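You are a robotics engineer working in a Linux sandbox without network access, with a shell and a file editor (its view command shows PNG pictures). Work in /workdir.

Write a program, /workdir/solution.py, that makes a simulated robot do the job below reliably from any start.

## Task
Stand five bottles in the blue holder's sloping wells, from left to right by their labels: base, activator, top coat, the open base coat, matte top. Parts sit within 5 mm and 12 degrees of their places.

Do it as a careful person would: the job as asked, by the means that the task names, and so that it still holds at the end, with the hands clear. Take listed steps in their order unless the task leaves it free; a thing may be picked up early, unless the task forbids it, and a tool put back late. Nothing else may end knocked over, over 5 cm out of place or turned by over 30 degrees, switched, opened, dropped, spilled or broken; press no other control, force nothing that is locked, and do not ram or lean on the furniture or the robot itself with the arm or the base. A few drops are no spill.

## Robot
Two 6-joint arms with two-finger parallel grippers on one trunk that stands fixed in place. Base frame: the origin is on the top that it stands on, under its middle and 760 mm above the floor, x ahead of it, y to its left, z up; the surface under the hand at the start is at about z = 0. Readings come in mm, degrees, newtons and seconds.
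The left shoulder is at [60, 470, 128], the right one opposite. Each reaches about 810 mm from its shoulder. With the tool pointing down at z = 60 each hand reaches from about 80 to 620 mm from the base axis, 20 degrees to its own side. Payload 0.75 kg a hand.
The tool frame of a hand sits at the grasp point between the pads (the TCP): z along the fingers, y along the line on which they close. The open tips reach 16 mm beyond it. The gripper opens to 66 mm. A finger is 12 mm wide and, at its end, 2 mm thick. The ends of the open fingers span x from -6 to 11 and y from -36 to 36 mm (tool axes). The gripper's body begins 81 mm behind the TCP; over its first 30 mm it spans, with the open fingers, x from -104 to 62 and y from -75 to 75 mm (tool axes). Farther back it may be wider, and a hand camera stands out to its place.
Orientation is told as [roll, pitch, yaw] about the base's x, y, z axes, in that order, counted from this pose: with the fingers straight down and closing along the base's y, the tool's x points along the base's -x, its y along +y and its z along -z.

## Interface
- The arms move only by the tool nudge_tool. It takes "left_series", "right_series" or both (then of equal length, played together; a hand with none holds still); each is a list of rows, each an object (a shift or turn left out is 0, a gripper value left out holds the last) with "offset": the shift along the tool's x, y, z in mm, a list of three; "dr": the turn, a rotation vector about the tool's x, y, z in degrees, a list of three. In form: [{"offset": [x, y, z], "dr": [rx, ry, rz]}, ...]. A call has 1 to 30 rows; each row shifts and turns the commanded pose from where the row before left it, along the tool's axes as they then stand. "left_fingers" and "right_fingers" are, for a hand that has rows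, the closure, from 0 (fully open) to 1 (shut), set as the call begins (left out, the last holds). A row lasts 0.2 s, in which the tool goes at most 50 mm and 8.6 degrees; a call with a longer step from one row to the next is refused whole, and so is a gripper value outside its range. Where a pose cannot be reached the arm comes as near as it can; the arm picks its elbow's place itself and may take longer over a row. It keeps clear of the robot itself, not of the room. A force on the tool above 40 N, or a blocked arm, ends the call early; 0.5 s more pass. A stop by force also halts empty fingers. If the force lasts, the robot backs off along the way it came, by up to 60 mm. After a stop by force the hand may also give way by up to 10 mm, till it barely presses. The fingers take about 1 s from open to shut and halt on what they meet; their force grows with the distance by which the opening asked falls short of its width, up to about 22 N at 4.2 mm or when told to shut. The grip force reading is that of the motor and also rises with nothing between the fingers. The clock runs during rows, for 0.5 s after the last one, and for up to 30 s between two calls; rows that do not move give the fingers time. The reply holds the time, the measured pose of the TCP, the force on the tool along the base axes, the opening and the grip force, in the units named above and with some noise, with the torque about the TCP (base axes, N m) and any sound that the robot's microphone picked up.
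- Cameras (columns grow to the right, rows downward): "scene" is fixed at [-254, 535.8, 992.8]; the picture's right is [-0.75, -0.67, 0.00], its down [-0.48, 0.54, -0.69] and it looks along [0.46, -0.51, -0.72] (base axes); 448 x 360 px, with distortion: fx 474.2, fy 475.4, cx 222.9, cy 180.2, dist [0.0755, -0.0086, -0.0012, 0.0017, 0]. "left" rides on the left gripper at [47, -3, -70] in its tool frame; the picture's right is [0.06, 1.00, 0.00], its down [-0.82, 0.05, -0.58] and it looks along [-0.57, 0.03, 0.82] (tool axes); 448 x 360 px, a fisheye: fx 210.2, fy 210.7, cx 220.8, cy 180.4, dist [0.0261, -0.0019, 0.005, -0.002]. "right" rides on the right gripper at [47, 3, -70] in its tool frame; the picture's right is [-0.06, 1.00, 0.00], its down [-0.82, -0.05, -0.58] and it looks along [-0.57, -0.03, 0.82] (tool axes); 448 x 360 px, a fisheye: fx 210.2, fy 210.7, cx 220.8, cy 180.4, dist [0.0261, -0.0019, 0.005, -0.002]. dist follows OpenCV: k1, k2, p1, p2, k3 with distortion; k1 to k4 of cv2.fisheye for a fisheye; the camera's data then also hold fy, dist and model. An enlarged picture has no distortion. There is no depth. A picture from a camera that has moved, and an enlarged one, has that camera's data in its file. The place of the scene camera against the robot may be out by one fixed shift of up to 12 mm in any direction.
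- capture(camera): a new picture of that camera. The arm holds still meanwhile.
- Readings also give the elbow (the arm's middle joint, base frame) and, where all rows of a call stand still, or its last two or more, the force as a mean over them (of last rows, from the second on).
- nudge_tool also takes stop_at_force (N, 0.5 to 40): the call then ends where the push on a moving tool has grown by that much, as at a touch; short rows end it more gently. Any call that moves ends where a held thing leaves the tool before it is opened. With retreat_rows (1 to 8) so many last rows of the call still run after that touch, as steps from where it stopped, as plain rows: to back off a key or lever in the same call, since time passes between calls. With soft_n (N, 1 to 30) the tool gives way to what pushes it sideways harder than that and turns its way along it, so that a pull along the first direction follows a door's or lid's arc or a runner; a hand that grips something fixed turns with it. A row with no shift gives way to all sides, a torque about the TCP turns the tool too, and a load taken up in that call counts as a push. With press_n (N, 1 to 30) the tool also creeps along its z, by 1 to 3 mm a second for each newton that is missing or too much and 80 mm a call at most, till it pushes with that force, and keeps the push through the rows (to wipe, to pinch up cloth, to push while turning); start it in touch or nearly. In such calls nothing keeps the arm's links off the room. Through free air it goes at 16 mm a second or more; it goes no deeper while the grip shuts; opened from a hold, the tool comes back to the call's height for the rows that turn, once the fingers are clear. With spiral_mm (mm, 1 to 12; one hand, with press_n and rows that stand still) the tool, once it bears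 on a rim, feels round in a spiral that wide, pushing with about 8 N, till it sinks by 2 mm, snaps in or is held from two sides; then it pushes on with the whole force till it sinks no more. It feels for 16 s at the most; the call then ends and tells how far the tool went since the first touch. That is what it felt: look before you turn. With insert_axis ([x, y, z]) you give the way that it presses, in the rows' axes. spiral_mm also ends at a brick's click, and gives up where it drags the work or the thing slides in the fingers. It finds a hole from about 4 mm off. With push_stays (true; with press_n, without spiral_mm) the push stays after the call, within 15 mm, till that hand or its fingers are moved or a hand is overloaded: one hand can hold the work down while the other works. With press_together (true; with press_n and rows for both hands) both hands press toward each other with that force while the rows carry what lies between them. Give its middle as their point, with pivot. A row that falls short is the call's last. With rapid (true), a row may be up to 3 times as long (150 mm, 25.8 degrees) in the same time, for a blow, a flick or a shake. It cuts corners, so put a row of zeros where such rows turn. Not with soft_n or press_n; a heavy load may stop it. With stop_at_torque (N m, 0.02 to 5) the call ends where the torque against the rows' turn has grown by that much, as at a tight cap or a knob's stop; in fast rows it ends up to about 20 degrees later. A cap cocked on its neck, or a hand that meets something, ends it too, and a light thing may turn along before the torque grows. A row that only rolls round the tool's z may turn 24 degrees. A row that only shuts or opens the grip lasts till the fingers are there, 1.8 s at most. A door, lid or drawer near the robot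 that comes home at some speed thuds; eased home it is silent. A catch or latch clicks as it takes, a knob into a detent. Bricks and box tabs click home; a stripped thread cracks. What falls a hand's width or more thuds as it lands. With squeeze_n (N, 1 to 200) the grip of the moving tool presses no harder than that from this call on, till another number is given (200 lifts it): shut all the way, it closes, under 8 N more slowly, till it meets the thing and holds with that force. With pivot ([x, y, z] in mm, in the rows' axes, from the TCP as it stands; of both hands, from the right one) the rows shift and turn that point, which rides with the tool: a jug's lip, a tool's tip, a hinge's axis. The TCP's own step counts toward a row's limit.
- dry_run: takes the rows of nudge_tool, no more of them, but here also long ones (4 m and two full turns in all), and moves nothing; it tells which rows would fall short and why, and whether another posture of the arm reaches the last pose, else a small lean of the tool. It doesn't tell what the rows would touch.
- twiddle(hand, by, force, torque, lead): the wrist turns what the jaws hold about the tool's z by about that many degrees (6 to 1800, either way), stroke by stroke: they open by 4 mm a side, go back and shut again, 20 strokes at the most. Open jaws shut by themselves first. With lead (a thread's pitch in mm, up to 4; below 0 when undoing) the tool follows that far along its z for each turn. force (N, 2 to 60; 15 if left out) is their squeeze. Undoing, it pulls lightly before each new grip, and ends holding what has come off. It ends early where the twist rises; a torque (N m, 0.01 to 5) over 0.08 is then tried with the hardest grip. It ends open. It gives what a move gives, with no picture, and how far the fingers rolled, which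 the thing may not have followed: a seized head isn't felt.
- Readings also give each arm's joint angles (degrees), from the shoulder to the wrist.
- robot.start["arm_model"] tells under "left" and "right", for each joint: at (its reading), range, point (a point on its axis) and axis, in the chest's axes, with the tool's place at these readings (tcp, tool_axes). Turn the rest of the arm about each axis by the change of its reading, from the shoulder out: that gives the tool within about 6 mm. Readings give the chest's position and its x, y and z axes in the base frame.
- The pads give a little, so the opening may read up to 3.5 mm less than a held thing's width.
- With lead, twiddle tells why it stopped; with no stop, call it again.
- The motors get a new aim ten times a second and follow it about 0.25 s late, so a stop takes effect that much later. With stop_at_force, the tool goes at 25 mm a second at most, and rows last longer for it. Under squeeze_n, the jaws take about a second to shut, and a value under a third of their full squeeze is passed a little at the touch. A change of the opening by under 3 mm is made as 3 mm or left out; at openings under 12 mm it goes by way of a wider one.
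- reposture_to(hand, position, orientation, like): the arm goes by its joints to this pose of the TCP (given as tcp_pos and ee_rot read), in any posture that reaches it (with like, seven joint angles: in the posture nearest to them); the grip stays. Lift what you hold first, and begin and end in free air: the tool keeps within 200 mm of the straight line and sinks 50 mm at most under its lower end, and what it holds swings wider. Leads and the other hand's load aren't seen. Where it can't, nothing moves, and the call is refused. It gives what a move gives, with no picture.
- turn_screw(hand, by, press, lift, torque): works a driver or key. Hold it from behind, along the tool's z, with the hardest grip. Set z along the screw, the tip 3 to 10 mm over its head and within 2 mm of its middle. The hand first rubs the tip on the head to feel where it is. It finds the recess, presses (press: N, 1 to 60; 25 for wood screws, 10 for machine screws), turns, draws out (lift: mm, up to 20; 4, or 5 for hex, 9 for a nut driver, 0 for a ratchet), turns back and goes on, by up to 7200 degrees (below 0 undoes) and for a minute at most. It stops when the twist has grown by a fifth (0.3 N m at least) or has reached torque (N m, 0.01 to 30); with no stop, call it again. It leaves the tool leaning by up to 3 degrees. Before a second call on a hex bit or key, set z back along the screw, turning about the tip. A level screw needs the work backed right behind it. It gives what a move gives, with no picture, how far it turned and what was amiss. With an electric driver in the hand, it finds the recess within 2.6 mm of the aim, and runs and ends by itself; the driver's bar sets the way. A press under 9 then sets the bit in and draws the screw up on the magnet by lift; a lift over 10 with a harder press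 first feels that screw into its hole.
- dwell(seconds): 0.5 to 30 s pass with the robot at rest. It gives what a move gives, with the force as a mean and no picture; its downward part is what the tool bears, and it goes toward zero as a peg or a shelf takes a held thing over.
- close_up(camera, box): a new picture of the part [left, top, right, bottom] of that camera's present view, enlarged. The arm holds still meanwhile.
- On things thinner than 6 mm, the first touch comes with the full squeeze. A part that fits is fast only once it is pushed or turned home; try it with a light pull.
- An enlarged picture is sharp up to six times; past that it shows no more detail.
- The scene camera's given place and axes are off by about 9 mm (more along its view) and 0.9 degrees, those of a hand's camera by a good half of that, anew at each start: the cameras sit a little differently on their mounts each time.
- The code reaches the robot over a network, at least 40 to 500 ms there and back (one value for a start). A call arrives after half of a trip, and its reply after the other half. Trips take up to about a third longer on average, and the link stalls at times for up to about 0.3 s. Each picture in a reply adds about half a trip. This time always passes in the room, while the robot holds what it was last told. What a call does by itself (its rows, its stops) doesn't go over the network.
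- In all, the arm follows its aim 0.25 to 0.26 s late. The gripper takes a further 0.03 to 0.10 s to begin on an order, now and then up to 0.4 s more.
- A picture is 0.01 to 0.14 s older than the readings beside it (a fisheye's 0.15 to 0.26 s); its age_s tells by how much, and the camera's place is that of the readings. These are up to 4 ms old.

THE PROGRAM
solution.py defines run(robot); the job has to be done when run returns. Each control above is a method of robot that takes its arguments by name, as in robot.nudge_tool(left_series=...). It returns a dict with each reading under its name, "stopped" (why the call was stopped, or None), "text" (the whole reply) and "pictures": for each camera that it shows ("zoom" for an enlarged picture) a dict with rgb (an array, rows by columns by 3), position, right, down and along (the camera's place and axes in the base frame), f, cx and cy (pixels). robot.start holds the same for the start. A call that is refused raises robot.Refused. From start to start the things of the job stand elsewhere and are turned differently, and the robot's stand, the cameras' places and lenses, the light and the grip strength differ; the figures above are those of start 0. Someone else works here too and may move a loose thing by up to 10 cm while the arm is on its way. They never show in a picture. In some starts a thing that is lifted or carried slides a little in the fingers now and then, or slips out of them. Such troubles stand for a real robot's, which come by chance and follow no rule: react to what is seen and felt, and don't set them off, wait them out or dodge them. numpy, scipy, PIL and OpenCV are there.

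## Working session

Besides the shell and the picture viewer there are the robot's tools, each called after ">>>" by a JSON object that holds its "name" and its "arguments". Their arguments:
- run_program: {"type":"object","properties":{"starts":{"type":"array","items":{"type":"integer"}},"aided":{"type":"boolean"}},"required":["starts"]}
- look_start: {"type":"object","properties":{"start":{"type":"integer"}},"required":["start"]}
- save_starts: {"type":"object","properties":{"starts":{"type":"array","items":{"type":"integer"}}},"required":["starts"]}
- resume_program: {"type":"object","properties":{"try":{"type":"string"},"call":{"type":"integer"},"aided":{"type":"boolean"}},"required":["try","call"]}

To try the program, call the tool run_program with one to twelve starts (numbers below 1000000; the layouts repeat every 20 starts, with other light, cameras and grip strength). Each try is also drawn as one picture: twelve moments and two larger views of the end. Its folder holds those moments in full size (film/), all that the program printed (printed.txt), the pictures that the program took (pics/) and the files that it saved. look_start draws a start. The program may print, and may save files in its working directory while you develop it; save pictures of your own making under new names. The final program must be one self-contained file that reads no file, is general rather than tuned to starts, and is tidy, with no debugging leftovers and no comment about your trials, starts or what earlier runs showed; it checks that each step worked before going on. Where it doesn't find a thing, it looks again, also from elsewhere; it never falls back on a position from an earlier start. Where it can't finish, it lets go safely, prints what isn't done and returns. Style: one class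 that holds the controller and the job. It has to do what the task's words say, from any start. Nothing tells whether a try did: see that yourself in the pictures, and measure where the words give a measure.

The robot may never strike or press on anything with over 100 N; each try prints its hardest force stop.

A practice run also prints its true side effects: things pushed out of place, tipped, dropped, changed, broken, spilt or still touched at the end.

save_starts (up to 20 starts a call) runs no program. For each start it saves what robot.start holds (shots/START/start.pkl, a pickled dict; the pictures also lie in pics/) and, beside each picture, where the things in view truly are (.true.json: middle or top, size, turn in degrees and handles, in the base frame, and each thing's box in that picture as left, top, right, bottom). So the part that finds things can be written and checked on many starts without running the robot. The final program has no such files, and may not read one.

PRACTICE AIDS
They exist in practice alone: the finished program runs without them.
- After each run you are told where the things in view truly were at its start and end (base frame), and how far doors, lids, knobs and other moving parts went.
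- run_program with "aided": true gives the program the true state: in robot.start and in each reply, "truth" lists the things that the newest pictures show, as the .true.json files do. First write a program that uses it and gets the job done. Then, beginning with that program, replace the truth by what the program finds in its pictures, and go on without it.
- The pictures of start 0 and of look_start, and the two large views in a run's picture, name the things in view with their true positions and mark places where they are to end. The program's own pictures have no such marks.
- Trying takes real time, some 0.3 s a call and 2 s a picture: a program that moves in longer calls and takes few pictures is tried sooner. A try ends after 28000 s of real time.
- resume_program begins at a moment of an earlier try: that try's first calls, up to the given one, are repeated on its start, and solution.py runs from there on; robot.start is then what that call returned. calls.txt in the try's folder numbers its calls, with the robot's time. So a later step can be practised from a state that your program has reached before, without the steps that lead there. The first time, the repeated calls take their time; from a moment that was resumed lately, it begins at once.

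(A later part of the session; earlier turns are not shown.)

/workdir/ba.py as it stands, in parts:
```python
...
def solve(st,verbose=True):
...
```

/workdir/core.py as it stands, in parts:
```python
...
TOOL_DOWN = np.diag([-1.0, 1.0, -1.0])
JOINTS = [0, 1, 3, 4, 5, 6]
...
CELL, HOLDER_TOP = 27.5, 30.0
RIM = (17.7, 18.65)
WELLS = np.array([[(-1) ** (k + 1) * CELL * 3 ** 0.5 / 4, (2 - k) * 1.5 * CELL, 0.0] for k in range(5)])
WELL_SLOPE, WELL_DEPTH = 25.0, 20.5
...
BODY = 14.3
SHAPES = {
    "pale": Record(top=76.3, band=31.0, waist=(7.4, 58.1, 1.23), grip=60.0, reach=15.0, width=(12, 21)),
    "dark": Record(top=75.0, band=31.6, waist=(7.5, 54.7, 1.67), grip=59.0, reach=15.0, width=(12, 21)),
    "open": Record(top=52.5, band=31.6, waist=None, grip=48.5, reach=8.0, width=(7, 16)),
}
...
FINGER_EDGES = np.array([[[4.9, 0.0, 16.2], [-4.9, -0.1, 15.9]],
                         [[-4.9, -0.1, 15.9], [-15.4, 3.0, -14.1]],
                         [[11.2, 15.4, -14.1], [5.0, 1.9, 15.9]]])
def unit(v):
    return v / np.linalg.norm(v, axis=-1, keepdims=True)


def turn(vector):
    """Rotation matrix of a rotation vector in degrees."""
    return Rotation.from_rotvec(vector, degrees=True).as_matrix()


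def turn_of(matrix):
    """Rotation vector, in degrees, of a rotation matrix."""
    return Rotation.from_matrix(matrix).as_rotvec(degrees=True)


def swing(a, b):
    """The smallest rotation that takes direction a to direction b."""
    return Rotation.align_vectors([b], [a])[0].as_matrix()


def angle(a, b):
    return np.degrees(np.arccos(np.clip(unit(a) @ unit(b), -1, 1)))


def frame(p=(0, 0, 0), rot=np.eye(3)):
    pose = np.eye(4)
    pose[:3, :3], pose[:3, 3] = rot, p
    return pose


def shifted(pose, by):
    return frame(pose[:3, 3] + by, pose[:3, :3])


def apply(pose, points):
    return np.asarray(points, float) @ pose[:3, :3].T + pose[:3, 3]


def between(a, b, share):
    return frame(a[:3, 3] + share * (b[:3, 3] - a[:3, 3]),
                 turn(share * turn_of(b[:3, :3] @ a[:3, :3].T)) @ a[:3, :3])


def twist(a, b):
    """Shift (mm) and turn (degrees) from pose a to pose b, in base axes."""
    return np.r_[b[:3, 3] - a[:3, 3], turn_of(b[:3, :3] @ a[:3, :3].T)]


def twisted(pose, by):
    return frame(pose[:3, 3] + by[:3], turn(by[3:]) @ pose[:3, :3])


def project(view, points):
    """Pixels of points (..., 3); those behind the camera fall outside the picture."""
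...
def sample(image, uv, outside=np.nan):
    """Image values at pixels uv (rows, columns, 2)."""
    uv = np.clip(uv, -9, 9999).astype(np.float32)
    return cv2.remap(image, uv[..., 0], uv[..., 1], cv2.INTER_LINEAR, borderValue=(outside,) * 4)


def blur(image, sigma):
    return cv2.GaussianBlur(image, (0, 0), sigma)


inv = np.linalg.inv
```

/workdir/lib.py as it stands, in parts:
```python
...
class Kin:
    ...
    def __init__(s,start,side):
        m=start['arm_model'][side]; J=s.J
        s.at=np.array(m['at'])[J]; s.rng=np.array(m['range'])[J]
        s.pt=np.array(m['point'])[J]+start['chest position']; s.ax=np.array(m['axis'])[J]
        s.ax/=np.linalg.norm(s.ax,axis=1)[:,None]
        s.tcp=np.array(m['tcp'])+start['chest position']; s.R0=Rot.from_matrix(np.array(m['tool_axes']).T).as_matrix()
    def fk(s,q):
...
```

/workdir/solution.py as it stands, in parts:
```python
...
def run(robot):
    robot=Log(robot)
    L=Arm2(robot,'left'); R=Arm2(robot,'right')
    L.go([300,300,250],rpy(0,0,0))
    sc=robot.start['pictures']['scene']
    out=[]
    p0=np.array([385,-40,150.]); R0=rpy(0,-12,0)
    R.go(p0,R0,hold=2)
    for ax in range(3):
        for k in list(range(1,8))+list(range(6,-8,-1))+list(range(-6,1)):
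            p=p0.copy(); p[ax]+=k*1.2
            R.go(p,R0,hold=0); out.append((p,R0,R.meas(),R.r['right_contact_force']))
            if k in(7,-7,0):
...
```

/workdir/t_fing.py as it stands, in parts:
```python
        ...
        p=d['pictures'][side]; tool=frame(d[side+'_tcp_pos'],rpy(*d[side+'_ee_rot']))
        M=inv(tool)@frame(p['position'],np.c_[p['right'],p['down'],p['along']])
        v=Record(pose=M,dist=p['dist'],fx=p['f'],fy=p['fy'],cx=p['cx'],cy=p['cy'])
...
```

```bash
cd /workdir; cp core.py head.py; cat > body.py <<'EOF'

# Colour weights whose value rises across each kind of edge, going outward.
TO_BRIGHT, FROM_ORANGE, TO_BLUE = np.array([[1 / 3, 1 / 3, 1 / 3], [-0.7, 0, 0.7], [0, 0.5, 1.2]])


class Trouble(Exception):
    """A step did not work out."""


class BottleRacker:
    def __init__(self, robot):
        self.robot = robot
        self.arms = [self.make_arm(name) for name in ("left", "right")]
        self.holder = None
        self.bottles = {}
        self.take_readings(robot.start)
        for arm in self.arms:
            arm.command = arm.read.copy()
            arm.given_mount = inv(arm.read) @ self.given_pose(robot.start["pictures"][arm.name])
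            arm.mount = arm.given_mount.copy()

    # ------------------------------------------------------------------ kinematics

    def make_arm(self, name):
        start = self.robot.start
        model = start["arm_model"][name]
        chest = frame(start["chest position"], np.array(start["chest axes"]).T)
        tool_axes = Rotation.from_matrix(np.array(model["tool_axes"]).T).as_matrix()
        return Record(
            name=name, side=1 if name == "left" else -1, held=None,
            at=np.array(model["at"])[JOINTS], limits=np.array(model["range"])[JOINTS],
            pivots=apply(chest, np.array(model["point"])[JOINTS]),
            axes=unit(np.array(model["axis"])[JOINTS] @ chest[:3, :3].T),
            tool=chest @ frame(model["tcp"], tool_axes),
            lens=self.make_view(start["pictures"][name], np.eye(4)),
            # Tilt of the real tool against its reading, in axes that turn with the first joint.
            lean=np.zeros(3),
            # How far each joint's command must lead (degrees) to move it up or down against friction.
            lead_up=np.array([0.17, 0.3, 0.55, 0.08, 0.05, 0.2]),
            lead_down=np.array([-0.17, -1.2, -0.35, -0.08, -0.4, -0.2]))

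    @staticmethod
    def forward(arm, q):
        """Tool poses (n, 4, 4) and Jacobians (n, 6, 6; per degree) for joint angles (n, 6)."""
        rot, shift = np.tile(np.eye(3), (len(q), 1, 1)), np.zeros((len(q), 3))
        axes, pivots = [], []
        for axis, pivot, by in zip(arm.axes, arm.pivots, (q - arm.at).T):
            axes.append(rot @ axis)
            pivots.append(rot @ pivot + shift)
            rot = rot @ turn(by[:, None] * axis)
            shift = pivots[-1] - rot @ pivot
        poses = np.tile(np.eye(4), (len(q), 1, 1))
        poses[:, :3, :3], poses[:, :3, 3] = rot @ arm.tool[:3, :3], rot @ arm.tool[:3, 3] + shift
        axes = np.stack(axes, 1)
        linear = np.cross(axes, poses[:, None, :3, 3] - np.stack(pivots, 1)) * np.pi / 180
        return poses, np.concatenate([linear, axes], 2).transpose(0, 2, 1)

    @staticmethod
    def joint_step(jacobians, twists, damping):
        weight = np.array([1, 1, 1, 3.5, 3.5, 3.5])
        j = jacobians * weight[:, None]
        jt = np.swapaxes(j, -1, -2)
        return np.linalg.solve(jt @ j + damping ** 2 * np.eye(6), jt @ (twists * weight)[..., None])[..., 0]

    def inverse(self, arm, poses, seed=None):
        """Joint angles for tool poses, and how far (mm) each pose is missed."""
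        poses = np.array(poses)
        q = np.zeros((len(poses), 6)) + (arm.q if seed is None else seed)
        for _ in range(40):
            now, jacobians = self.forward(arm, q)
            error = np.c_[poses[:, :3, 3] - now[:, :3, 3],
                          turn_of(poses[:, :3, :3] @ now[:, :3, :3].transpose(0, 2, 1))]
            miss = np.linalg.norm(error * [1, 1, 1, 3.5, 3.5, 3.5], axis=1)
            if miss.max() < 0.02:
                break
            step = self.joint_step(jacobians, error, 0.15)
            step *= np.minimum(1, 15 / (abs(step).max(1, keepdims=True) + 1e-9))
            q = np.clip(q + step, *arm.limits.T)
        return q, miss

    def strain(self, arm, poses):
        """0 for an easy pose; 1 and more near a joint's end, a stretched elbow or a straight wrist."""
        ahead = self.inverse(arm, [self.home(arm)], np.array([45, 0, 90, 0, 90, 45]))[0]
        q, miss = self.inverse(arm, [self.as_read(arm, pose) for pose in poses], ahead)
        room = np.minimum(q - arm.limits[:, 0], arm.limits[:, 1] - q).min(1)
        return np.max([(50 - q[:, 2]) / 26, (q[:, 2] - 140) / 18, (45 - q[:, 4]) / 25,
                       (abs(q[:, 3]) - 60) / 30, (20 - room) / 14, miss, 0 * miss], 0)

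    @staticmethod
    def lean_at(arm, p):
        offset = p - arm.pivots[0]
        return turn(turn(np.degrees(np.arctan2(offset[1], offset[0])) * Z) @ arm.lean)

    def as_real(self, arm, read):
        return frame(read[:3, 3], self.lean_at(arm, read[:3, 3]) @ read[:3, :3])

    def as_read(self, arm, real):
        return frame(real[:3, 3], self.lean_at(arm, real[:3, 3]).T @ real[:3, :3])

    def pose_of(self, arm):
        return self.as_real(arm, arm.read)

    @staticmethod
    def pointing(azimuth, pitch):
        """Tool axes: pointing down, then raised by pitch toward azimuth, with the pads upright."""
        return turn(azimuth * Z) @ turn(-pitch * Y) @ TOOL_DOWN

    def home(self, arm):
        return frame([290, 290 * arm.side, 210], TOOL_DOWN)

    # ------------------------------------------------------------------ motion

    def take_readings(self, reply):
        for arm in self.arms:
            rot = Rotation.from_euler("xyz", reply[f"{arm.name}_ee_rot"], degrees=True).as_matrix()
            arm.read = frame(reply[f"{arm.name}_tcp_pos"], rot @ TOOL_DOWN)
            arm.gap = reply[f"{arm.name}_finger_gap"]
            arm.q = self.inverse(arm, [arm.read], np.array(reply[f"{arm.name}_joint angles"])[JOINTS])[0][0]

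    def lead_of(self, arm):
        """How far the joints' commands now lie from the joints."""
        return self.joint_step(self.forward(arm, arm.q[None])[1][0], twist(arm.read, arm.command), 0.1)

    def send(self, arm, commands, opening=None):
        """Plays commanded tool poses as rows; False where the robot broke the move off."""
        rows, poses = [], [arm.command]
        for command in commands:
            last, size = poses[-1], twist(poses[-1], command)
            count = int(max(np.linalg.norm(size[:3]) / 48, np.linalg.norm(size[3:]) / 8.3)) + 1
            poses += [between(last, command, (k + 1) / count) for k in range(count)]
        for a, b in zip(poses, poses[1:]):
            step = inv(a) @ b
            rows.append({"offset": step[:3, 3].tolist(), "dr": turn_of(step[:3, :3]).tolist()})
        for first in range(0, len(rows), 30):
            arguments = {f"{arm.name}_series": rows[first:first + 30]}
            if opening is not None:
                arguments[f"{arm.name}_fingers"] = float(np.clip(1 - opening / 66, 0, 1))
            reply = self.robot.nudge_tool(**arguments)
            self.take_readings(reply)
            arm.command = poses[min(first + 30, len(rows))]
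            off = twist(arm.read, arm.command)
            if reply["stopped"] or np.linalg.norm(off[:3]) > 35 or np.linalg.norm(off[3:]) > 6:
                arm.command = arm.read.copy()
                return False
        return True

    def follow(self, arm, path, opening=None):
        """Moves the real tool through the poses, leading each joint by what its friction takes."""
        path = [self.as_read(arm, pose) for pose in path]
        angles, miss = self.inverse(arm, path)
        if miss.max() > 3:
            raise Trouble(f"the {arm.name} arm cannot reach along its way")
        jacobians = self.forward(arm, angles)[1]
        start, q, lead, way = arm.q, arm.q, self.lead_of(arm), np.zeros(6)
        commands = []
        for pose, goal, jacobian in zip(path, angles, jacobians):
            step = goal - q
            moves = abs(step) > [0.03, 0.06, 0.1, 0.1, 0.1, 0.15]
            lead = np.where(moves, np.where(step > 0, np.maximum(arm.lead_up, lead),
                                            np.minimum(arm.lead_down, lead)), lead)
            q, way = np.where(moves, goal, q), np.where(moves, np.sign(step), way)
            commands.append(twisted(pose, jacobian @ (lead + q - goal)))
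            lead = np.clip(lead, arm.lead_down, arm.lead_up)
        if not self.send(arm, commands + commands[-1:], opening):
            return False
        lead, moved = self.lead_of(arm), abs(arm.q - start) > 0.15
        up, down = moved & (way > 0), moved & (way < 0)
        arm.lead_up += 0.7 * (lead - arm.lead_up) * (up | (lead > arm.lead_up))
        arm.lead_down += 0.7 * (lead - arm.lead_down) * (down | (lead < arm.lead_down))
        band, widest = arm.lead_up - arm.lead_down, np.array([0.8, 2.6, 1.8, 0.6, 1.2, 0.9])
        excess = band - np.clip(band, 0.15 * widest, widest)
        arm.lead_down += excess * (way >= 0)
        arm.lead_up -= excess * (way < 0)
        return True

    @staticmethod
    def eased(size, speed):
        """Shares of a move of this twist at each row, starting and ending gently."""
        seconds = max(np.linalg.norm(size[:3]), 4 * np.linalg.norm(size[3:])) / speed
        count = int(np.ceil(seconds * 7.5)) or 1
        return (1 - np.cos(np.linspace(0, np.pi, count + 1)[1:])) / 2

    def line(self, a, b, speed):
        return [between(a, b, share) for share in self.eased(twist(a, b), speed)]

    def glide(self, arm, *goals, speed=120, opening=None):
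        """Straight moves from goal to goal."""
        stops = [self.pose_of(arm), *goals]
        path = [pose for a, b in zip(stops, stops[1:]) for pose in self.line(a, b, speed)]
        if not self.follow(arm, path, opening):
            raise Trouble(f"a move of the {arm.name} arm was stopped")

    def settle(self, arm, goal, within=1.0, speed=60, tries=3):
        for _ in range(tries):
            self.glide(arm, goal, speed=speed)
            if np.linalg.norm(twist(self.pose_of(arm), goal)[:3]) < within:
                break

    def set_fingers(self, arm, opening):
        self.send(arm, [arm.command] * 6, opening)

    # ------------------------------------------------------------------ pictures

    @staticmethod
    def given_pose(picture):
        axes = np.c_[picture["right"], picture["down"], picture["along"]]
        return frame(picture["position"], Rotation.from_matrix(axes).as_matrix())

    @staticmethod
    def make_view(picture, pose):
        return Record(pose=pose, fx=picture["f"], fy=picture.get("fy", picture["f"]), cx=picture["cx"],
                      cy=picture["cy"], dist=picture["dist"] if picture.get("model") == "fisheye" else None,
                      rgb=blur(picture["rgb"].astype(np.float32), 0.7))

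    def look(self, arm, points=None):
        """A picture of the hand's camera: the whole view, or enlarged to hold the points."""
        if points is None:
            picture = self.robot.capture(camera=arm.name)["pictures"][arm.name]
        else:
            arm.lens.pose = self.pose_of(arm) @ arm.mount
            size = np.array(arm.lens.rgb.shape[1::-1])
            uv = np.clip(project(arm.lens, np.array(points)), 0, size)
            low, high = np.minimum(uv.min(0), size - 30), np.maximum(uv.max(0), 30)
            box = [float(v) for v in (*np.minimum(low, high - 30), *np.maximum(high, low + 30))]
            picture = self.robot.close_up(camera=arm.name, box=box)["pictures"]["zoom"]
        arm.read = self.given_pose(picture) @ inv(arm.given_mount)
        arm.q = self.inverse(arm, [arm.read])[0][0]
        view = self.make_view(picture, self.pose_of(arm) @ arm.mount)
        view.arm = arm
        return view

    @staticmethod
    def around(centre, radius):
        return centre + radius * np.r_[np.eye(3), -np.eye(3)]

    def cover(self, view, bottles=()):
        """Mask of the picture's parts that the fingers and these bottles hide."""
        mask = np.zeros(view.rgb.shape[:2], np.uint8)
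        edges = FINGER_EDGES[1:] + [0, view.arm.gap / 2, 0]
        tips, back = edges[[0, 1], [0, 1]], edges[[0, 1], [1, 0]]
        finger = np.r_[FINGER_EDGES[0] + [0, view.arm.gap / 2, 0], tips, tips + 2.2 * (back - tips)]
        solids = [apply(view.pose @ inv(view.arm.mount), finger * [1, side, 1]) for side in (1, -1)]
        for bottle in bottles:
            ring = np.array([turn(a * Z) @ X for a in range(0, 360, 20)])
            solids += [apply(bottle.pose, np.r_[radius * ring + low * Z, radius * ring + high * Z])
                       for radius, low, high in ((BODY, 0, 38), (9.5, 38, bottle.shape.top))]
        for solid in solids:
            if ((solid - view.pose[:3, 3]) @ view.pose[:3, 2]).min() > 5:
                corners = np.clip(project(view, solid), -9999, 9999).astype(np.int32)
                cv2.fillConvexPoly(mask, cv2.convexHull(corners), 1)
        return cv2.dilate(mask, np.ones((9, 9))).astype(np.float32)

    # ------------------------------------------------------------------ outlines and their fit

    @staticmethod
    def edge(points, along, outward, colours):
        """Rows of an outline: point, direction of the edge, outward direction, colour weights."""
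        return np.hstack(np.broadcast_arrays(points, along, outward, colours))

    def finger_outline(self, gap):
        rows = []
        for side in (1, -1):
            for a, b in (FINGER_EDGES + [0, gap / 2, 0]) * [1, side, 1]:
                inside = np.array([0, side * (gap / 2 + 4), 0])
                outward = np.cross(b - a, a - [47, 0, -70])
                rows.append(self.edge(a + np.linspace(0.12, 0.88, 14)[:, None] * (b - a), unit(b - a),
                                      unit(outward) * np.sign(outward @ (a - inside)), TO_BRIGHT))
        return np.vstack(rows)

    def holder_outline(self, eye):
        """The wells' rims and the edges of the top that face away from the eye."""
        a = np.radians(np.arange(0, 360, 10))
        radial, along = np.c_[np.cos(a), np.sin(a), 0 * a], np.c_[-np.sin(a), np.cos(a), 0 * a]
        rows = [self.edge(well + radial * [*RIM, 0], along, radial, TO_BLUE) for well in WELLS]
        for well in WELLS:
            for outward, direction in zip(radial[::6], along[::6]):
                middle = well + outward * CELL * 3 ** 0.5 / 2
                shared = np.linalg.norm(WELLS - (2 * middle - well), axis=1).min() < 1
                if not shared and unit(eye - middle) @ outward < -0.15:
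                    rows.append(self.edge(middle + np.linspace(-11, 11, 8)[:, None] * direction,
                                          direction, outward, TO_BRIGHT))
        return np.vstack(rows)

    def bottle_outline(self, shape, eye):
        """Silhouette and rings of a bottle, in its own frame, as they show from the eye."""
        facing, distance = np.arctan2(eye[1], eye[0]), np.hypot(eye[0], eye[1])

        def radial(a):
            return np.c_[np.cos(a), np.sin(a), 0 * a]

        def flanks(h, r, slope):
            half = np.arccos(np.clip((r + slope * (eye[2] - h)) / distance, -1, 1))
            return [self.edge(out * r[:, None] + h[:, None] * Z, out * slope[:, None] + Z, out, TO_BRIGHT)
                    for out in (radial(facing + half), radial(facing - half))]

        def ring(h, r, colours, outward=None, middle=0):
            out = radial(facing + np.radians(middle + np.linspace(-65, 65, 22)))
            return self.edge(out * r + h * Z, np.cross(Z, out), out if outward is None else outward, colours)

        def cap(h):
            narrowest, level, flare = shape.waist
            return narrowest + flare * ((h - level) / 15) ** 2, 2 * flare * (h - level) / 225

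        h = np.linspace(4, 28, 18)
        rows = flanks(h, BODY + 0 * h, 0 * h) + [ring(shape.band, BODY, FROM_ORANGE, Z)]
        if shape.waist:
            h = np.linspace(48, 68, 12)
            rows += flanks(h, *cap(h))
        if shape is SHAPES["pale"]:
            rows += [ring(2.0, BODY, TO_BRIGHT, -Z), ring(40.7, cap(40.7)[0], TO_BRIGHT, -Z),
                     ring(shape.top, cap(shape.top)[0] - 0.45, TO_BRIGHT, middle=180)]
        else:
            a = np.radians(np.linspace(5, 35, 5))
            rows += flanks(32.1 + 3.5 * np.sin(a), BODY - 3.5 + 3.5 * np.cos(a), -np.tan(a))
            rows.append(ring(0.8, BODY - 0.3, TO_BRIGHT, -Z))
        return np.vstack(rows)

    @staticmethod
    def in_picture(view, pose, rows, mask):
        """The outline's visible rows, their pixels and their outward normals in the picture."""
        uv, ahead, out = (project(view, apply(pose, rows[:, :3] + 0.05 * by))
                          for by in (0, rows[:, 3:6], rows[:, 6:9]))
        normals = unit((ahead - uv)[:, ::-1] * [1, -1] + 1e-12)
        normals *= np.sign(((out - uv) * normals).sum(1))[:, None]
        shown = sample(mask, uv[None], 1.0)[0] < 0.01
        return rows[shown], uv[shown], normals[shown]

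    def fit(self, view, guess, outline, spread, search=0.0, mask=None):
        """Pose of a thing from its edges, and the share of its outline that is borne out.

        outline(eye) gives the rows of edges; spread is the doubt of the guess (mm, degrees);
        search is how far (mm) to look for the thing across the line of sight first.
        """
        mask = np.zeros(view.rgb.shape[:2], np.float32) if mask is None else mask
        pose, eye = guess, view.pose[:3, 3]
        rows, uv, normals = self.in_picture(view, pose, outline(apply(inv(pose), eye)), mask)
        if len(rows) < 30:
            return guess, 0.0
        centre = apply(pose, rows[:, :3].mean(0))
        depth = (centre - eye) @ view.pose[:3, 2]
        if search:
            reach = search * view.fx / depth
            pitch = max(2.0, reach / 30)
            shifts = np.stack(np.meshgrid(*[np.arange(-reach, reach + 1, pitch)] * 2), -1).reshape(-1, 1, 2)
            image = np.log(blur(view.rgb, pitch * 0.6) + 25)
            rise = sum(side * sample(image, uv + shifts + side * 1.5 * pitch * normals) for side in (1, -1))
            score = np.clip(np.nan_to_num((rise * rows[:, 9:]).sum(2)), -0.2, 0.4).sum(1)
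            guess = pose = shifted(pose, view.pose[:3, :2] @ shifts[score.argmax(), 0] * depth / view.fx)
        firmness = np.diag(np.repeat(1 / np.array(spread, float), 3) ** 2)
        for half in (10, 8, 6, 4, 3, 2.5, 2.5):
            rows, uv, normals = self.in_picture(view, pose, outline(apply(inv(pose), eye)), mask)
            if len(rows) < 30:
                return guess, 0.0
            offsets, strength = self.find_edges(view, uv, normals, rows[:, 9:], half)
            points = apply(pose, rows[:, :3])
            moves = [np.broadcast_to(axis, points.shape) for axis in np.eye(3)]
            moves += [np.cross(axis, points - pose[:3, 3]) * np.pi / 180 for axis in np.eye(3)]
            jacobian = np.stack([((project(view, points + 0.01 * move) - uv) * normals).sum(1) * 100
                                 for move in moves], 1)
            step, scale = np.zeros(6), half / 5
            for soften in (3, 2, 1, 1, 1):
                weights = np.minimum(strength / 15, 1) / (1 + ((offsets - jacobian @ step) / (scale * soften)) ** 2)
                weighted = jacobian.T * weights / (2 * scale) ** 2
                step = np.linalg.solve(weighted @ jacobian + firmness,
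                                       weighted @ offsets - firmness @ twist(guess, pose))
            pose = twisted(pose, step)
        return pose, np.mean((abs(offsets - jacobian @ step) < 1.0) & (strength > 3))

    @staticmethod
    def find_edges(view, uv, normals, colours, half):
        """Offset along each normal (pixels) and strength of the clearest edge of the right kind."""
        s = np.arange(-half - 1.5, half + 1.6, 0.5)
        lines = uv[:, None] + s[:, None] * normals[:, None]
        sideways = normals[:, None, ::-1] * [1.5, -1.5]
        profile = sum(sample(view.rgb, lines + k * sideways) for k in (-1, 0, 1)) / 3
        profile = (profile * colours[:, None]).sum(2)
        rise, s = np.nan_to_num(profile[:, 4:] - profile[:, :-4]), s[2:-2]
        peaks = (rise[:, 1:-1] >= rise[:, :-2]) & (rise[:, 1:-1] > rise[:, 2:])
        best = (rise[:, 1:-1] * peaks / (1 + (s[1:-1] / half) ** 2)).argmax(1)
        index = np.arange(len(uv))
        before, peak, after = (rise[index, best + k] for k in range(3))
        fine = np.clip((before - after) / np.minimum(before - 2 * peak + after, -1e-6), -1, 1) / 4
        return s[best + 1] + fine, np.maximum(peak, 0) * peaks[index, best]

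    def calibrate_camera(self, arm):
        """Finds where the camera really sits against the fingertips."""
        view = self.look(arm, apply(self.pose_of(arm), [[0, y, z] for y in (-58, 58) for z in (45, -20)]))
        view.pose = arm.given_mount
        outline = self.finger_outline(arm.gap)
        fits = [self.fit(view, frame(view.pose[:3, 2] * depth), lambda eye: outline, (6, 0.15), search=14)
                for depth in (-16, -8, 0, 8, 16)]
        fingers, share = max(fits, key=lambda fit: fit[1])
        if share < 0.6:
            raise Trouble(f"the {arm.name} camera does not make out its fingertips")
        arm.mount = inv(fingers) @ arm.given_mount

    def level(self, view, upright):
        """Corrects the arm's lean by a thing that is known to be upright; returns the thing's pose."""
        arm = view.arm
        seen = inv(view.pose) @ upright
        offset = arm.read[:3, 3] - arm.pivots[0]
        arm.lean = arm.lean + turn(-np.degrees(np.arctan2(offset[1], offset[0])) * Z) @ turn_of(swing(upright[:3, 2], Z))
        view.pose = self.pose_of(arm) @ arm.mount
        return view.pose @ seen

    # ------------------------------------------------------------------ measuring

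    def well_pose(self, number, height=0.0, back=0.0):
        """Where a bottle's foot is, this high above the rim along the well and this far off its lower wall."""
        return self.holder @ frame(WELLS[number], turn(WELL_SLOPE * Y)) @ frame([-back, 0, height])

    def measure_holder(self, view, search):
        mask = self.cover(view, self.bottles.values())
        pose, share = self.fit(view, self.holder, self.holder_outline, (6, 2), search, mask)
        if share < 0.55 or angle(pose[:3, 2], Z) > 9:
            return False
        self.holder = self.level(view, pose)
        return True

    def measure_bottle(self, view, bottle, spread, search=0.0):
        """Pose and share of the outline found; a foot that is down in a well is left out."""
        def outline(eye):
            rows = self.bottle_outline(bottle.shape, eye)
            points = apply(inv(self.holder) @ bottle.pose, rows[:, :3])
            return rows[(points[:, 2] > 1) | (np.linalg.norm(points[:, None, :2] - WELLS[:, :2], axis=2).min(1) > 30)]
        return self.fit(view, bottle.pose, outline, spread, search, self.cover(view))

    def bottle_box(self, bottle, margin):
        return np.vstack([self.around(apply(bottle.pose, h * Z), radius + margin)
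                          for h, radius in ((6, BODY), (bottle.shape.top - 5, 9))])
EOF
cat > dev1.py <<'EOF'
import pickle
np.set_printoptions(suppress=True,linewidth=200,precision=2)
class Log:
    def __init__(s,robot): s._r=robot; s.start=robot.start; s.Refused=robot.Refused; s.log=[('start',{},robot.start)]
    def __getattr__(s,n):
        f=getattr(s._r,n)
        def g(**k):
            r=f(**k); s.log.append((n,k,r))
            if r.get('stopped'): print('   STOPPED',len(s.log)-1,r['stopped'])
            extra=[l for l in r['text'].split('\n') if n=='nudge_tool' and not l.startswith(('t:','left_','right_','chest','left joints','right joints'))]
            if extra: print('   TEXT',len(s.log)-1,extra)
            return r
        return g
    def save(s): pickle.dump(s.log,open('log.pkl','wb'))
class Dev(BottleRacker):
    n=0
    def fit(self,view,guess,outline,spread,search=0.0,mask=None):
        pose,share=super().fit(view,guess,outline,spread,search,mask)
        if not hasattr(view,'dbg'): view.dbg=np.clip(view.rgb[...,::-1]**.8*3.03,0,255).astype(np.uint8).copy(); view.n=len(self.robot.log)-1
        m=np.zeros(view.rgb.shape[:2],np.float32) if mask is None else mask
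        rows,uv,nr=self.in_picture(view,pose,outline(apply(inv(pose),view.pose[:3,3])),m)
        if len(rows):
            o,s=self.find_edges(view,uv,nr,rows[:,9:],2.5)
            for (u,v),ok in zip(uv,(abs(o)<1)&(s>3)): cv2.circle(view.dbg,(int(u*8),int(v*8)),7,(0,255,0) if ok else (0,0,255),-1,cv2.LINE_AA,3)
        cv2.imwrite(f'fit{view.n:03d}.jpg',view.dbg)
        print('     fit',view.n,'n',len(rows),'share %.2f'%share,'moved',twist(guess,pose).round(1))
        return pose,share
EOF
cat > exp1.py <<'EOF'
def run(robot):
    robot=Log(robot); J=Dev(robot)
    try: exp(J,robot)
    finally: robot.save()
def exp(J,robot):
    T={t['name']:t for t in robot.start['truth']}
    L,R=J.arms
    for a in J.arms:
        J.glide(a,J.home(a),speed=200); J.calibrate_camera(a); print(a.name,'mount',twist(a.given_mount,a.mount))
    J.holder=frame([412,0,30])
    for nm,arm,shape,k,az,spin in [('dip base bottle',L,'pale',0,10,0),('activator bottle',L,'pale',1,-20,-10),('top coat bottle',L,'pale',2,10,0),('base coat gel bottle',R,'open',3,10,10),('matte top coat bottle',R,'dark',4,20,0)]:
        other=R if arm is L else L
        J.glide(other,J.home(other),speed=200)
        b=J.bottles[nm]=Record(shape=SHAPES[shape],pose=frame([*T[nm]['centre'][:2],0])); al=42
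        def grasp(back):
            Rg=b.pose[:3,:3]@swing(b.pose[2,:3],Z).T@b.pose[:3,:3].T if 0 else swing(Z,b.pose[:3,2])@J.pointing(az,al)
            return frame(apply(b.pose,b.shape.grip*Z),Rg)@frame([0,0,b.shape.reach-16-back])
        print('==',nm,'strain',J.strain(arm,[grasp(70),grasp(0)]))
        J.glide(arm,shifted(grasp(70),50*Z),grasp(70),speed=200,opening=50)
        for back,nxt,search in((70,30,25),(30,0,6),(0,None,4)):
            v=J.look(arm,J.bottle_box(b,search+3)); pose,sh=J.measure_bottle(v,b,(6,3),search)
            assert sh>.5
            b.pose=J.level(v,pose); print('bottle',b.pose[:3,3],'lean',arm.lean)
            if nxt is not None: J.settle(arm,grasp(nxt)); print('  settle err',twist(J.pose_of(arm),grasp(nxt)),arm.lead_up,arm.lead_down)
        print('grasp err',twist(J.pose_of(arm),grasp(0)))
        J.set_fingers(arm,0); print('gap',arm.gap,robot.log[-1][2][arm.name+'_grip_force'])
        held=inv(J.pose_of(arm))@b.pose
        def inhand(search=3):
            nonlocal held
            b.pose=J.pose_of(arm)@held
            v=J.look(arm,np.r_[J.bottle_box(b,6),J.around(b.pose[:3,3],45)])
            b.pose=J.pose_of(arm)@held
            pose,sh=J.measure_bottle(v,b,(3,3),search)
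            if sh>.4: b.pose=pose; held=inv(J.pose_of(arm))@b.pose
            print('  held',held[:3,3],held[:3,2],'gap',arm.gap)
            return v
        inhand()
        J.glide(arm,shifted(J.pose_of(arm),90*Z),speed=80); inhand()
        def at(h,back):
            w=J.well_pose(k,h,back)
            want=w[:3,:3]@J.pointing(spin,al)
            Rt=swing(want@held[:3,2],w[:3,2])@want
            return frame(w[:3,3]-Rt@held[:3,3],Rt)
        print('strain',J.strain(arm,[at(30,2),at(-20,0)]))
        J.glide(arm,shifted(at(30,2),[-40,0,35]),at(30,2),speed=120)
        for h,back,search in((20,2,25),(12,2,3),(2,1.5,3),(-5,0,3),(-12,0,3),(-18,0,3),(None,0,3)):
            v=inhand(); ok=J.measure_holder(v,search); b.pose=J.pose_of(arm)@held
            rel=inv(J.well_pose(k))@b.pose
            print('holder',ok,J.holder[:3,3],'REL',rel[:3,3],np.degrees(rel[:2,2]),'F',[r for n,_,r in robot.log if n=='nudge_tool'][-1][arm.name+'_contact_force'],'lead',J.lead_of(arm))
            if h is not None: J.settle(arm,at(h,back),speed=30,tries=1 if h<5 else 2); print('  ->',h,back,'err',twist(J.pose_of(arm),at(h,back)))
        J.set_fingers(arm,arm.gap+16); inhand(); 
        J.glide(arm,J.pose_of(arm)@frame([0,0,-45]),speed=60)
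        v=J.look(arm,np.r_[J.bottle_box(b,6),J.around(b.pose[:3,3],45)]); J.measure_holder(v,5); b.pose=J.well_pose(k,-20.5)
        pose,sh=J.measure_bottle(v,b,(4,4),6); rel=inv(J.well_pose(k))@pose; print('FINAL',rel[:3,3],np.degrees(rel[:2,2]))
        J.glide(arm,shifted(J.pose_of(arm),[-40,0,50]),speed=150)
    for a in J.arms: J.glide(a,J.home(a),speed=200)
EOF
cat head.py body.py dev1.py exp1.py > solution.py; python3 -c "import solution"
```

```text
(no output)
```

>>> {"name": "run_program", "arguments": {"starts": [3], "aided": true}}

```text
start 3: the program ran to its end; ended at 192 s after 176 calls; force stops 0; side effects: none; picture: runs/008_start3/film.png
truly, at the start (base frame, mm): dip base bottle middle [223.0, 107.0, 26.0], turned -56.0 degrees; activator bottle middle [209.0, -54.0, 26.0], turned -89.0 degrees; top coat bottle middle [314.0, 133.0, 26.0], turned -70.0 degrees; base coat gel bottle middle [290.0, -162.0, 26.0], turned -82.0 degrees; matte top coat bottle middle [209.0, 25.0, 26.0], turned -62.0 degrees; top coat brush cap middle [314.0, 133.0, 42.0], turned -70.0 degrees; dip base brush cap middle [223.0, 107.0, 42.0], turned -56.0 degrees; base coat gel brush cap middle [334.0, -64.0, 9.0], turned 25.0 degrees; activator brush cap middle [209.0, -54.0, 42.0], turned -89.0 degrees; green-stand nail tip middle [311.0, -246.0, 36.0], turned -20.0 degrees; lilac powder lid middle [325.0, 225.0, 28.0], turned -75.0 degrees; glitter finger rest middle [319.0, 2.0, 11.0], turned -90.0 degrees; gold-stand nail tip middle [236.0, -216.0, 36.0], turned -28.0 degrees; hexagon bottle holder middle [412.0, 0.0, 15.0], turned -90.0 degrees; matte top coat brush cap middle [209.0, 25.0, 40.0], turned -62.0 degrees; teal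 marble ink brush cap middle [435.0, -265.0, 40.0], turned -115.0 degrees
truly, at the end (base frame, mm): dip base bottle middle [402.0, 82.0, 35.0], turned -69.0 degrees; activator bottle middle [425.0, 40.0, 35.0], turned -78.0 degrees; top coat bottle middle [401.0, 0.0, 35.0], turned -81.0 degrees; base coat gel bottle middle [425.0, -40.0, 35.0], turned -90.0 degrees; matte top coat bottle middle [402.0, -82.0, 35.0], turned -86.0 degrees; black-stand nail tip middle [326.0, -310.0, 36.0], turned 10.0 degrees; green-stand nail tip middle [311.0, -246.0, 36.0], turned -20.0 degrees; blue-stand nail tip middle [246.0, -335.0, 36.0], turned 5.0 degrees; silver-stand nail tip middle [229.0, -275.0, 36.0], turned -10.0 degrees; lilac powder lid middle [325.0, 225.0, 28.0], turned -75.0 degrees; gold-stand nail tip middle [236.0, -216.0, 36.0], turned -28.0 degrees; black tip stand middle [325.0, -310.0, 18.0], turned 10.0 degrees; buffing block middle [235.0, 265.0, 13.0], turned -102.0 degrees; green tip stand middle [310.0, -245.0, 18.0], turned -20.0 degrees; teal marble ink brush cap middle [435.0, -265.0, 40.0], turned -115.0 degrees; blue tip stand middle [245.0, -335.0, 18.0], turned 5.0 degrees
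truly, parts that move: sanding bit turns from 0 (shut) to 360 (open) degrees: 0 at the start, 0 to 0 on the way, 0 at the end
 158 n 95 share 0.37 moved [-1.   2.4 -6.5  2.7 -1.8 -1.3]
  held [39.37 -1.42 45.64] [-0.68  0.03 -0.74] gap 15.1
     fit 158 n 52 share 0.89 moved [ 1.6 -1.4 -0.9 -0.5 -0.1 -0.9]
holder True [412.98   0.3   30.88] REL [-2.49  1.32 21.07] [-0.03 -0.3 ] F [-2.4, -2.7, -0.3] lead [ 0.12  0.51 -0.4  -0.01  0.14  0.03]
  -> 12 2 err [ 0.97 -0.67  1.11 -0.08 -0.12  0.02]
     fit 161 n 94 share 0.26 moved [-1.7  2.3 -5.   2.3 -0.3 -1.1]
  held [39.37 -1.42 45.64] [-0.68  0.03 -0.74] gap 15.1
     fit 161 n 48 share 0.85 moved [-0.1  0.2  0.2  0.3  0.4 -0.1]
holder True [413.3    0.15  30.65] REL [-2.42  1.01 11.09] [-0.34  0.21] F [0.0, 0.5, 0.2] lead [-0.27  0.39  0.27 -0.1   0.26 -0.09]
  -> 2 1.5 err [-0.17  1.23  3.1   0.17 -0.15  0.19]
     fit 163 n 91 share 0.19 moved [-3.1  4.6 -0.6  2.8  0.5 -1.3]
  held [39.37 -1.42 45.64] [-0.68  0.03 -0.74] gap 15.1
     fit 163 n 53 share 0.85 moved [ 0.2 -0.6  0.2  0.3 -0.2 -0. ]
holder True [413.28  -0.72  30.44] REL [-0.8  -0.58 -0.28] [0.33 0.37] F [1.4, 0.4, 1.2] lead [-0.14  0.3  -0.05  0.25 -0.02 -0.14]
  -> -5 0 err [-0.32  0.59 -1.69  0.11 -0.23 -0.15]
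     fit 165 n 89 share 0.17 moved [-2.7  4.   2.   3.  -1.7 -1.4]
  held [39.37 -1.42 45.64] [-0.68  0.03 -0.74] gap 15.1
     fit 165 n 52 share 0.81 moved [ 0.3 -0.3  0.1 -0.1  0.  -0.2]
holder True [413.58  -0.87  30.74] REL [-0.87 -0.61 -3.22] [0.2  0.06] F [2.9, 2.8, -0.3] lead [ 0.22 -1.13  0.27 -0.44 -0.53  0.38]
  -> -12 0 err [-3.92  0.39 -3.63  0.04  0.7  -0.63]
     fit 167 n 62 share 0.23 moved [-0.   0.7 -1.6 -0.3  0.7  0.1]
  held [39.37 -1.42 45.64] [-0.68  0.03 -0.74] gap 15.0
     fit 167 n 53 share 0.89 moved [ 0.2 -0.  -0.1  0.1  0.3 -0.1]
holder True [414.09  -0.98  30.42] REL [ 2.17 -0.47 -6.54] [-1.09  0.4 ] F [1.6, 0.6, 7.1] lead [ 0.33  0.63  0.59  0.16 -0.33  0.87]
  -> -18 0 err [-7.57  0.83 -8.39 -0.31  1.26 -0.07]
     fit 169 n 60 share 0.18 moved [-1.1  0.4 -0.7 -0.9  0.6  0.4]
  held [39.37 -1.42 45.64] [-0.68  0.03 -0.74] gap 15.0
     fit 169 n 57 share 0.89 moved [ 0.2 -0.1 -0.1  0.  -0.2 -0. ]
holder True [414.1   -1.05  30.37] REL [ 4.21 -0.23 -6.88] [-1.05 -0.3 ] F [4.2, 0.6, 12.5] lead [ 0.79  0.89  1.34  0.94 -0.34  1.11]
     fit 171 n 69 share 0.80 moved [ 2.3 -1.7 -2.6  0.9 -0.1 -0.4]
  held [37.87 -3.04 48.75] [-0.68  0.01 -0.74] gap 30.9
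     fit 173 n 47 share 0.85 moved [-1.4  0.8 -0.4 -0.2 -0.3  0.4]
     fit 173 n 67 share 0.81 moved [ 0.9  1.1 -1.6  1.2  0.2 -0.5]
FINAL [  1.5    1.12 -21.61] [ 0.19 -1.3 ]
```

```bash
cd /workdir && ls && wc -l head.py body.py dev1.py exp1.py && cat head.py
```

```text
__pycache__
ba.py
body.py
core.py
dev1.py
exp1.py
fitb.py
fitb2.py
fitf.py
fith.py
fitlib.py
head.py
hx.pkl
lib.py
mont.py
pics
runs
shots
solution.py
start0
t_fing.py
v
  106 head.py
  430 body.py
   27 dev1.py
   56 exp1.py
  619 total
"""Stands five nail-polish bottles in the sloping wells of the blue holder, ordered by their labels."""
from types import SimpleNamespace as Record

import cv2
import numpy as np
from scipy.spatial.transform import Rotation

X, Y, Z = np.eye(3)
TOOL_DOWN = np.diag([-1.0, 1.0, -1.0])
JOINTS = [0, 1, 3, 4, 5, 6]

# The holder: five hexagonal cells in a zigzag. Its frame lies in the middle of its top, with
# y toward the leftmost well and x the way that the wells lean.
CELL, HOLDER_TOP = 27.5, 30.0
RIM = (17.7, 18.65)
WELLS = np.array([[(-1) ** (k + 1) * CELL * 3 ** 0.5 / 4, (2 - k) * 1.5 * CELL, 0.0] for k in range(5)])
WELL_SLOPE, WELL_DEPTH = 25.0, 20.5

# The bottles: heights above the foot and radii, in mm.
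BODY = 14.3
SHAPES = {
    "pale": Record(top=76.3, band=31.0, waist=(7.4, 58.1, 1.23), grip=60.0, reach=15.0, width=(12, 21)),
    "dark": Record(top=75.0, band=31.6, waist=(7.5, 54.7, 1.67), grip=59.0, reach=15.0, width=(12, 21)),
    "open": Record(top=52.5, band=31.6, waist=None, grip=48.5, reach=8.0, width=(7, 16)),
}

# Outline of a fingertip as its camera sees it: pairs of points (x, y from the pad, z) in tool axes.
FINGER_EDGES = np.array([[[4.9, 0.0, 16.2], [-4.9, -0.1, 15.9]],
                         [[-4.9, -0.1, 15.9], [-15.4, 3.0, -14.1]],
                         [[11.2, 15.4, -14.1], [5.0, 1.9, 15.9]]])


def unit(v):
    return v / np.linalg.norm(v, axis=-1, keepdims=True)


def turn(vector):
    """Rotation matrix of a rotation vector in degrees."""
    return Rotation.from_rotvec(vector, degrees=True).as_matrix()


def turn_of(matrix):
    """Rotation vector, in degrees, of a rotation matrix."""
    return Rotation.from_matrix(matrix).as_rotvec(degrees=True)


def swing(a, b):
    """The smallest rotation that takes direction a to direction b."""
    return Rotation.align_vectors([b], [a])[0].as_matrix()


def angle(a, b):
    return np.degrees(np.arccos(np.clip(unit(a) @ unit(b), -1, 1)))


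def frame(p=(0, 0, 0), rot=np.eye(3)):
    pose = np.eye(4)
    pose[:3, :3], pose[:3, 3] = rot, p
    return pose


def shifted(pose, by):
    return frame(pose[:3, 3] + by, pose[:3, :3])


def apply(pose, points):
    return np.asarray(points, float) @ pose[:3, :3].T + pose[:3, 3]


def between(a, b, share):
    return frame(a[:3, 3] + share * (b[:3, 3] - a[:3, 3]),
                 turn(share * turn_of(b[:3, :3] @ a[:3, :3].T)) @ a[:3, :3])


def twist(a, b):
    """Shift (mm) and turn (degrees) from pose a to pose b, in base axes."""
    return np.r_[b[:3, 3] - a[:3, 3], turn_of(b[:3, :3] @ a[:3, :3].T)]


def twisted(pose, by):
    return frame(pose[:3, 3] + by[:3], turn(by[3:]) @ pose[:3, :3])


def project(view, points):
    """Pixels of points (..., 3); those behind the camera fall outside the picture."""
    x, y, z = np.moveaxis((points - view.pose[:3, 3]) @ view.pose[:3, :3], -1, 0)
    if view.dist is None:
        scale = 1 / np.maximum(z, 1e-3)
    else:
        r = np.maximum(np.hypot(x, y), 1e-9)
        theta = np.minimum(np.arctan2(r, z), 1.5)
        scale = theta * np.polyval([*view.dist[::-1], 1], theta ** 2) / r
    return np.stack([view.cx + view.fx * x * scale, view.cy + view.fy * y * scale], -1)


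def sample(image, uv, outside=np.nan):
    """Image values at pixels uv (rows, columns, 2)."""
    uv = np.clip(uv, -9, 9999).astype(np.float32)
    return cv2.remap(image, uv[..., 0], uv[..., 1], cv2.INTER_LINEAR, borderValue=(outside,) * 4)


def blur(image, sigma):
    return cv2.GaussianBlur(image, (0, 0), sigma)


inv = np.linalg.inv
```

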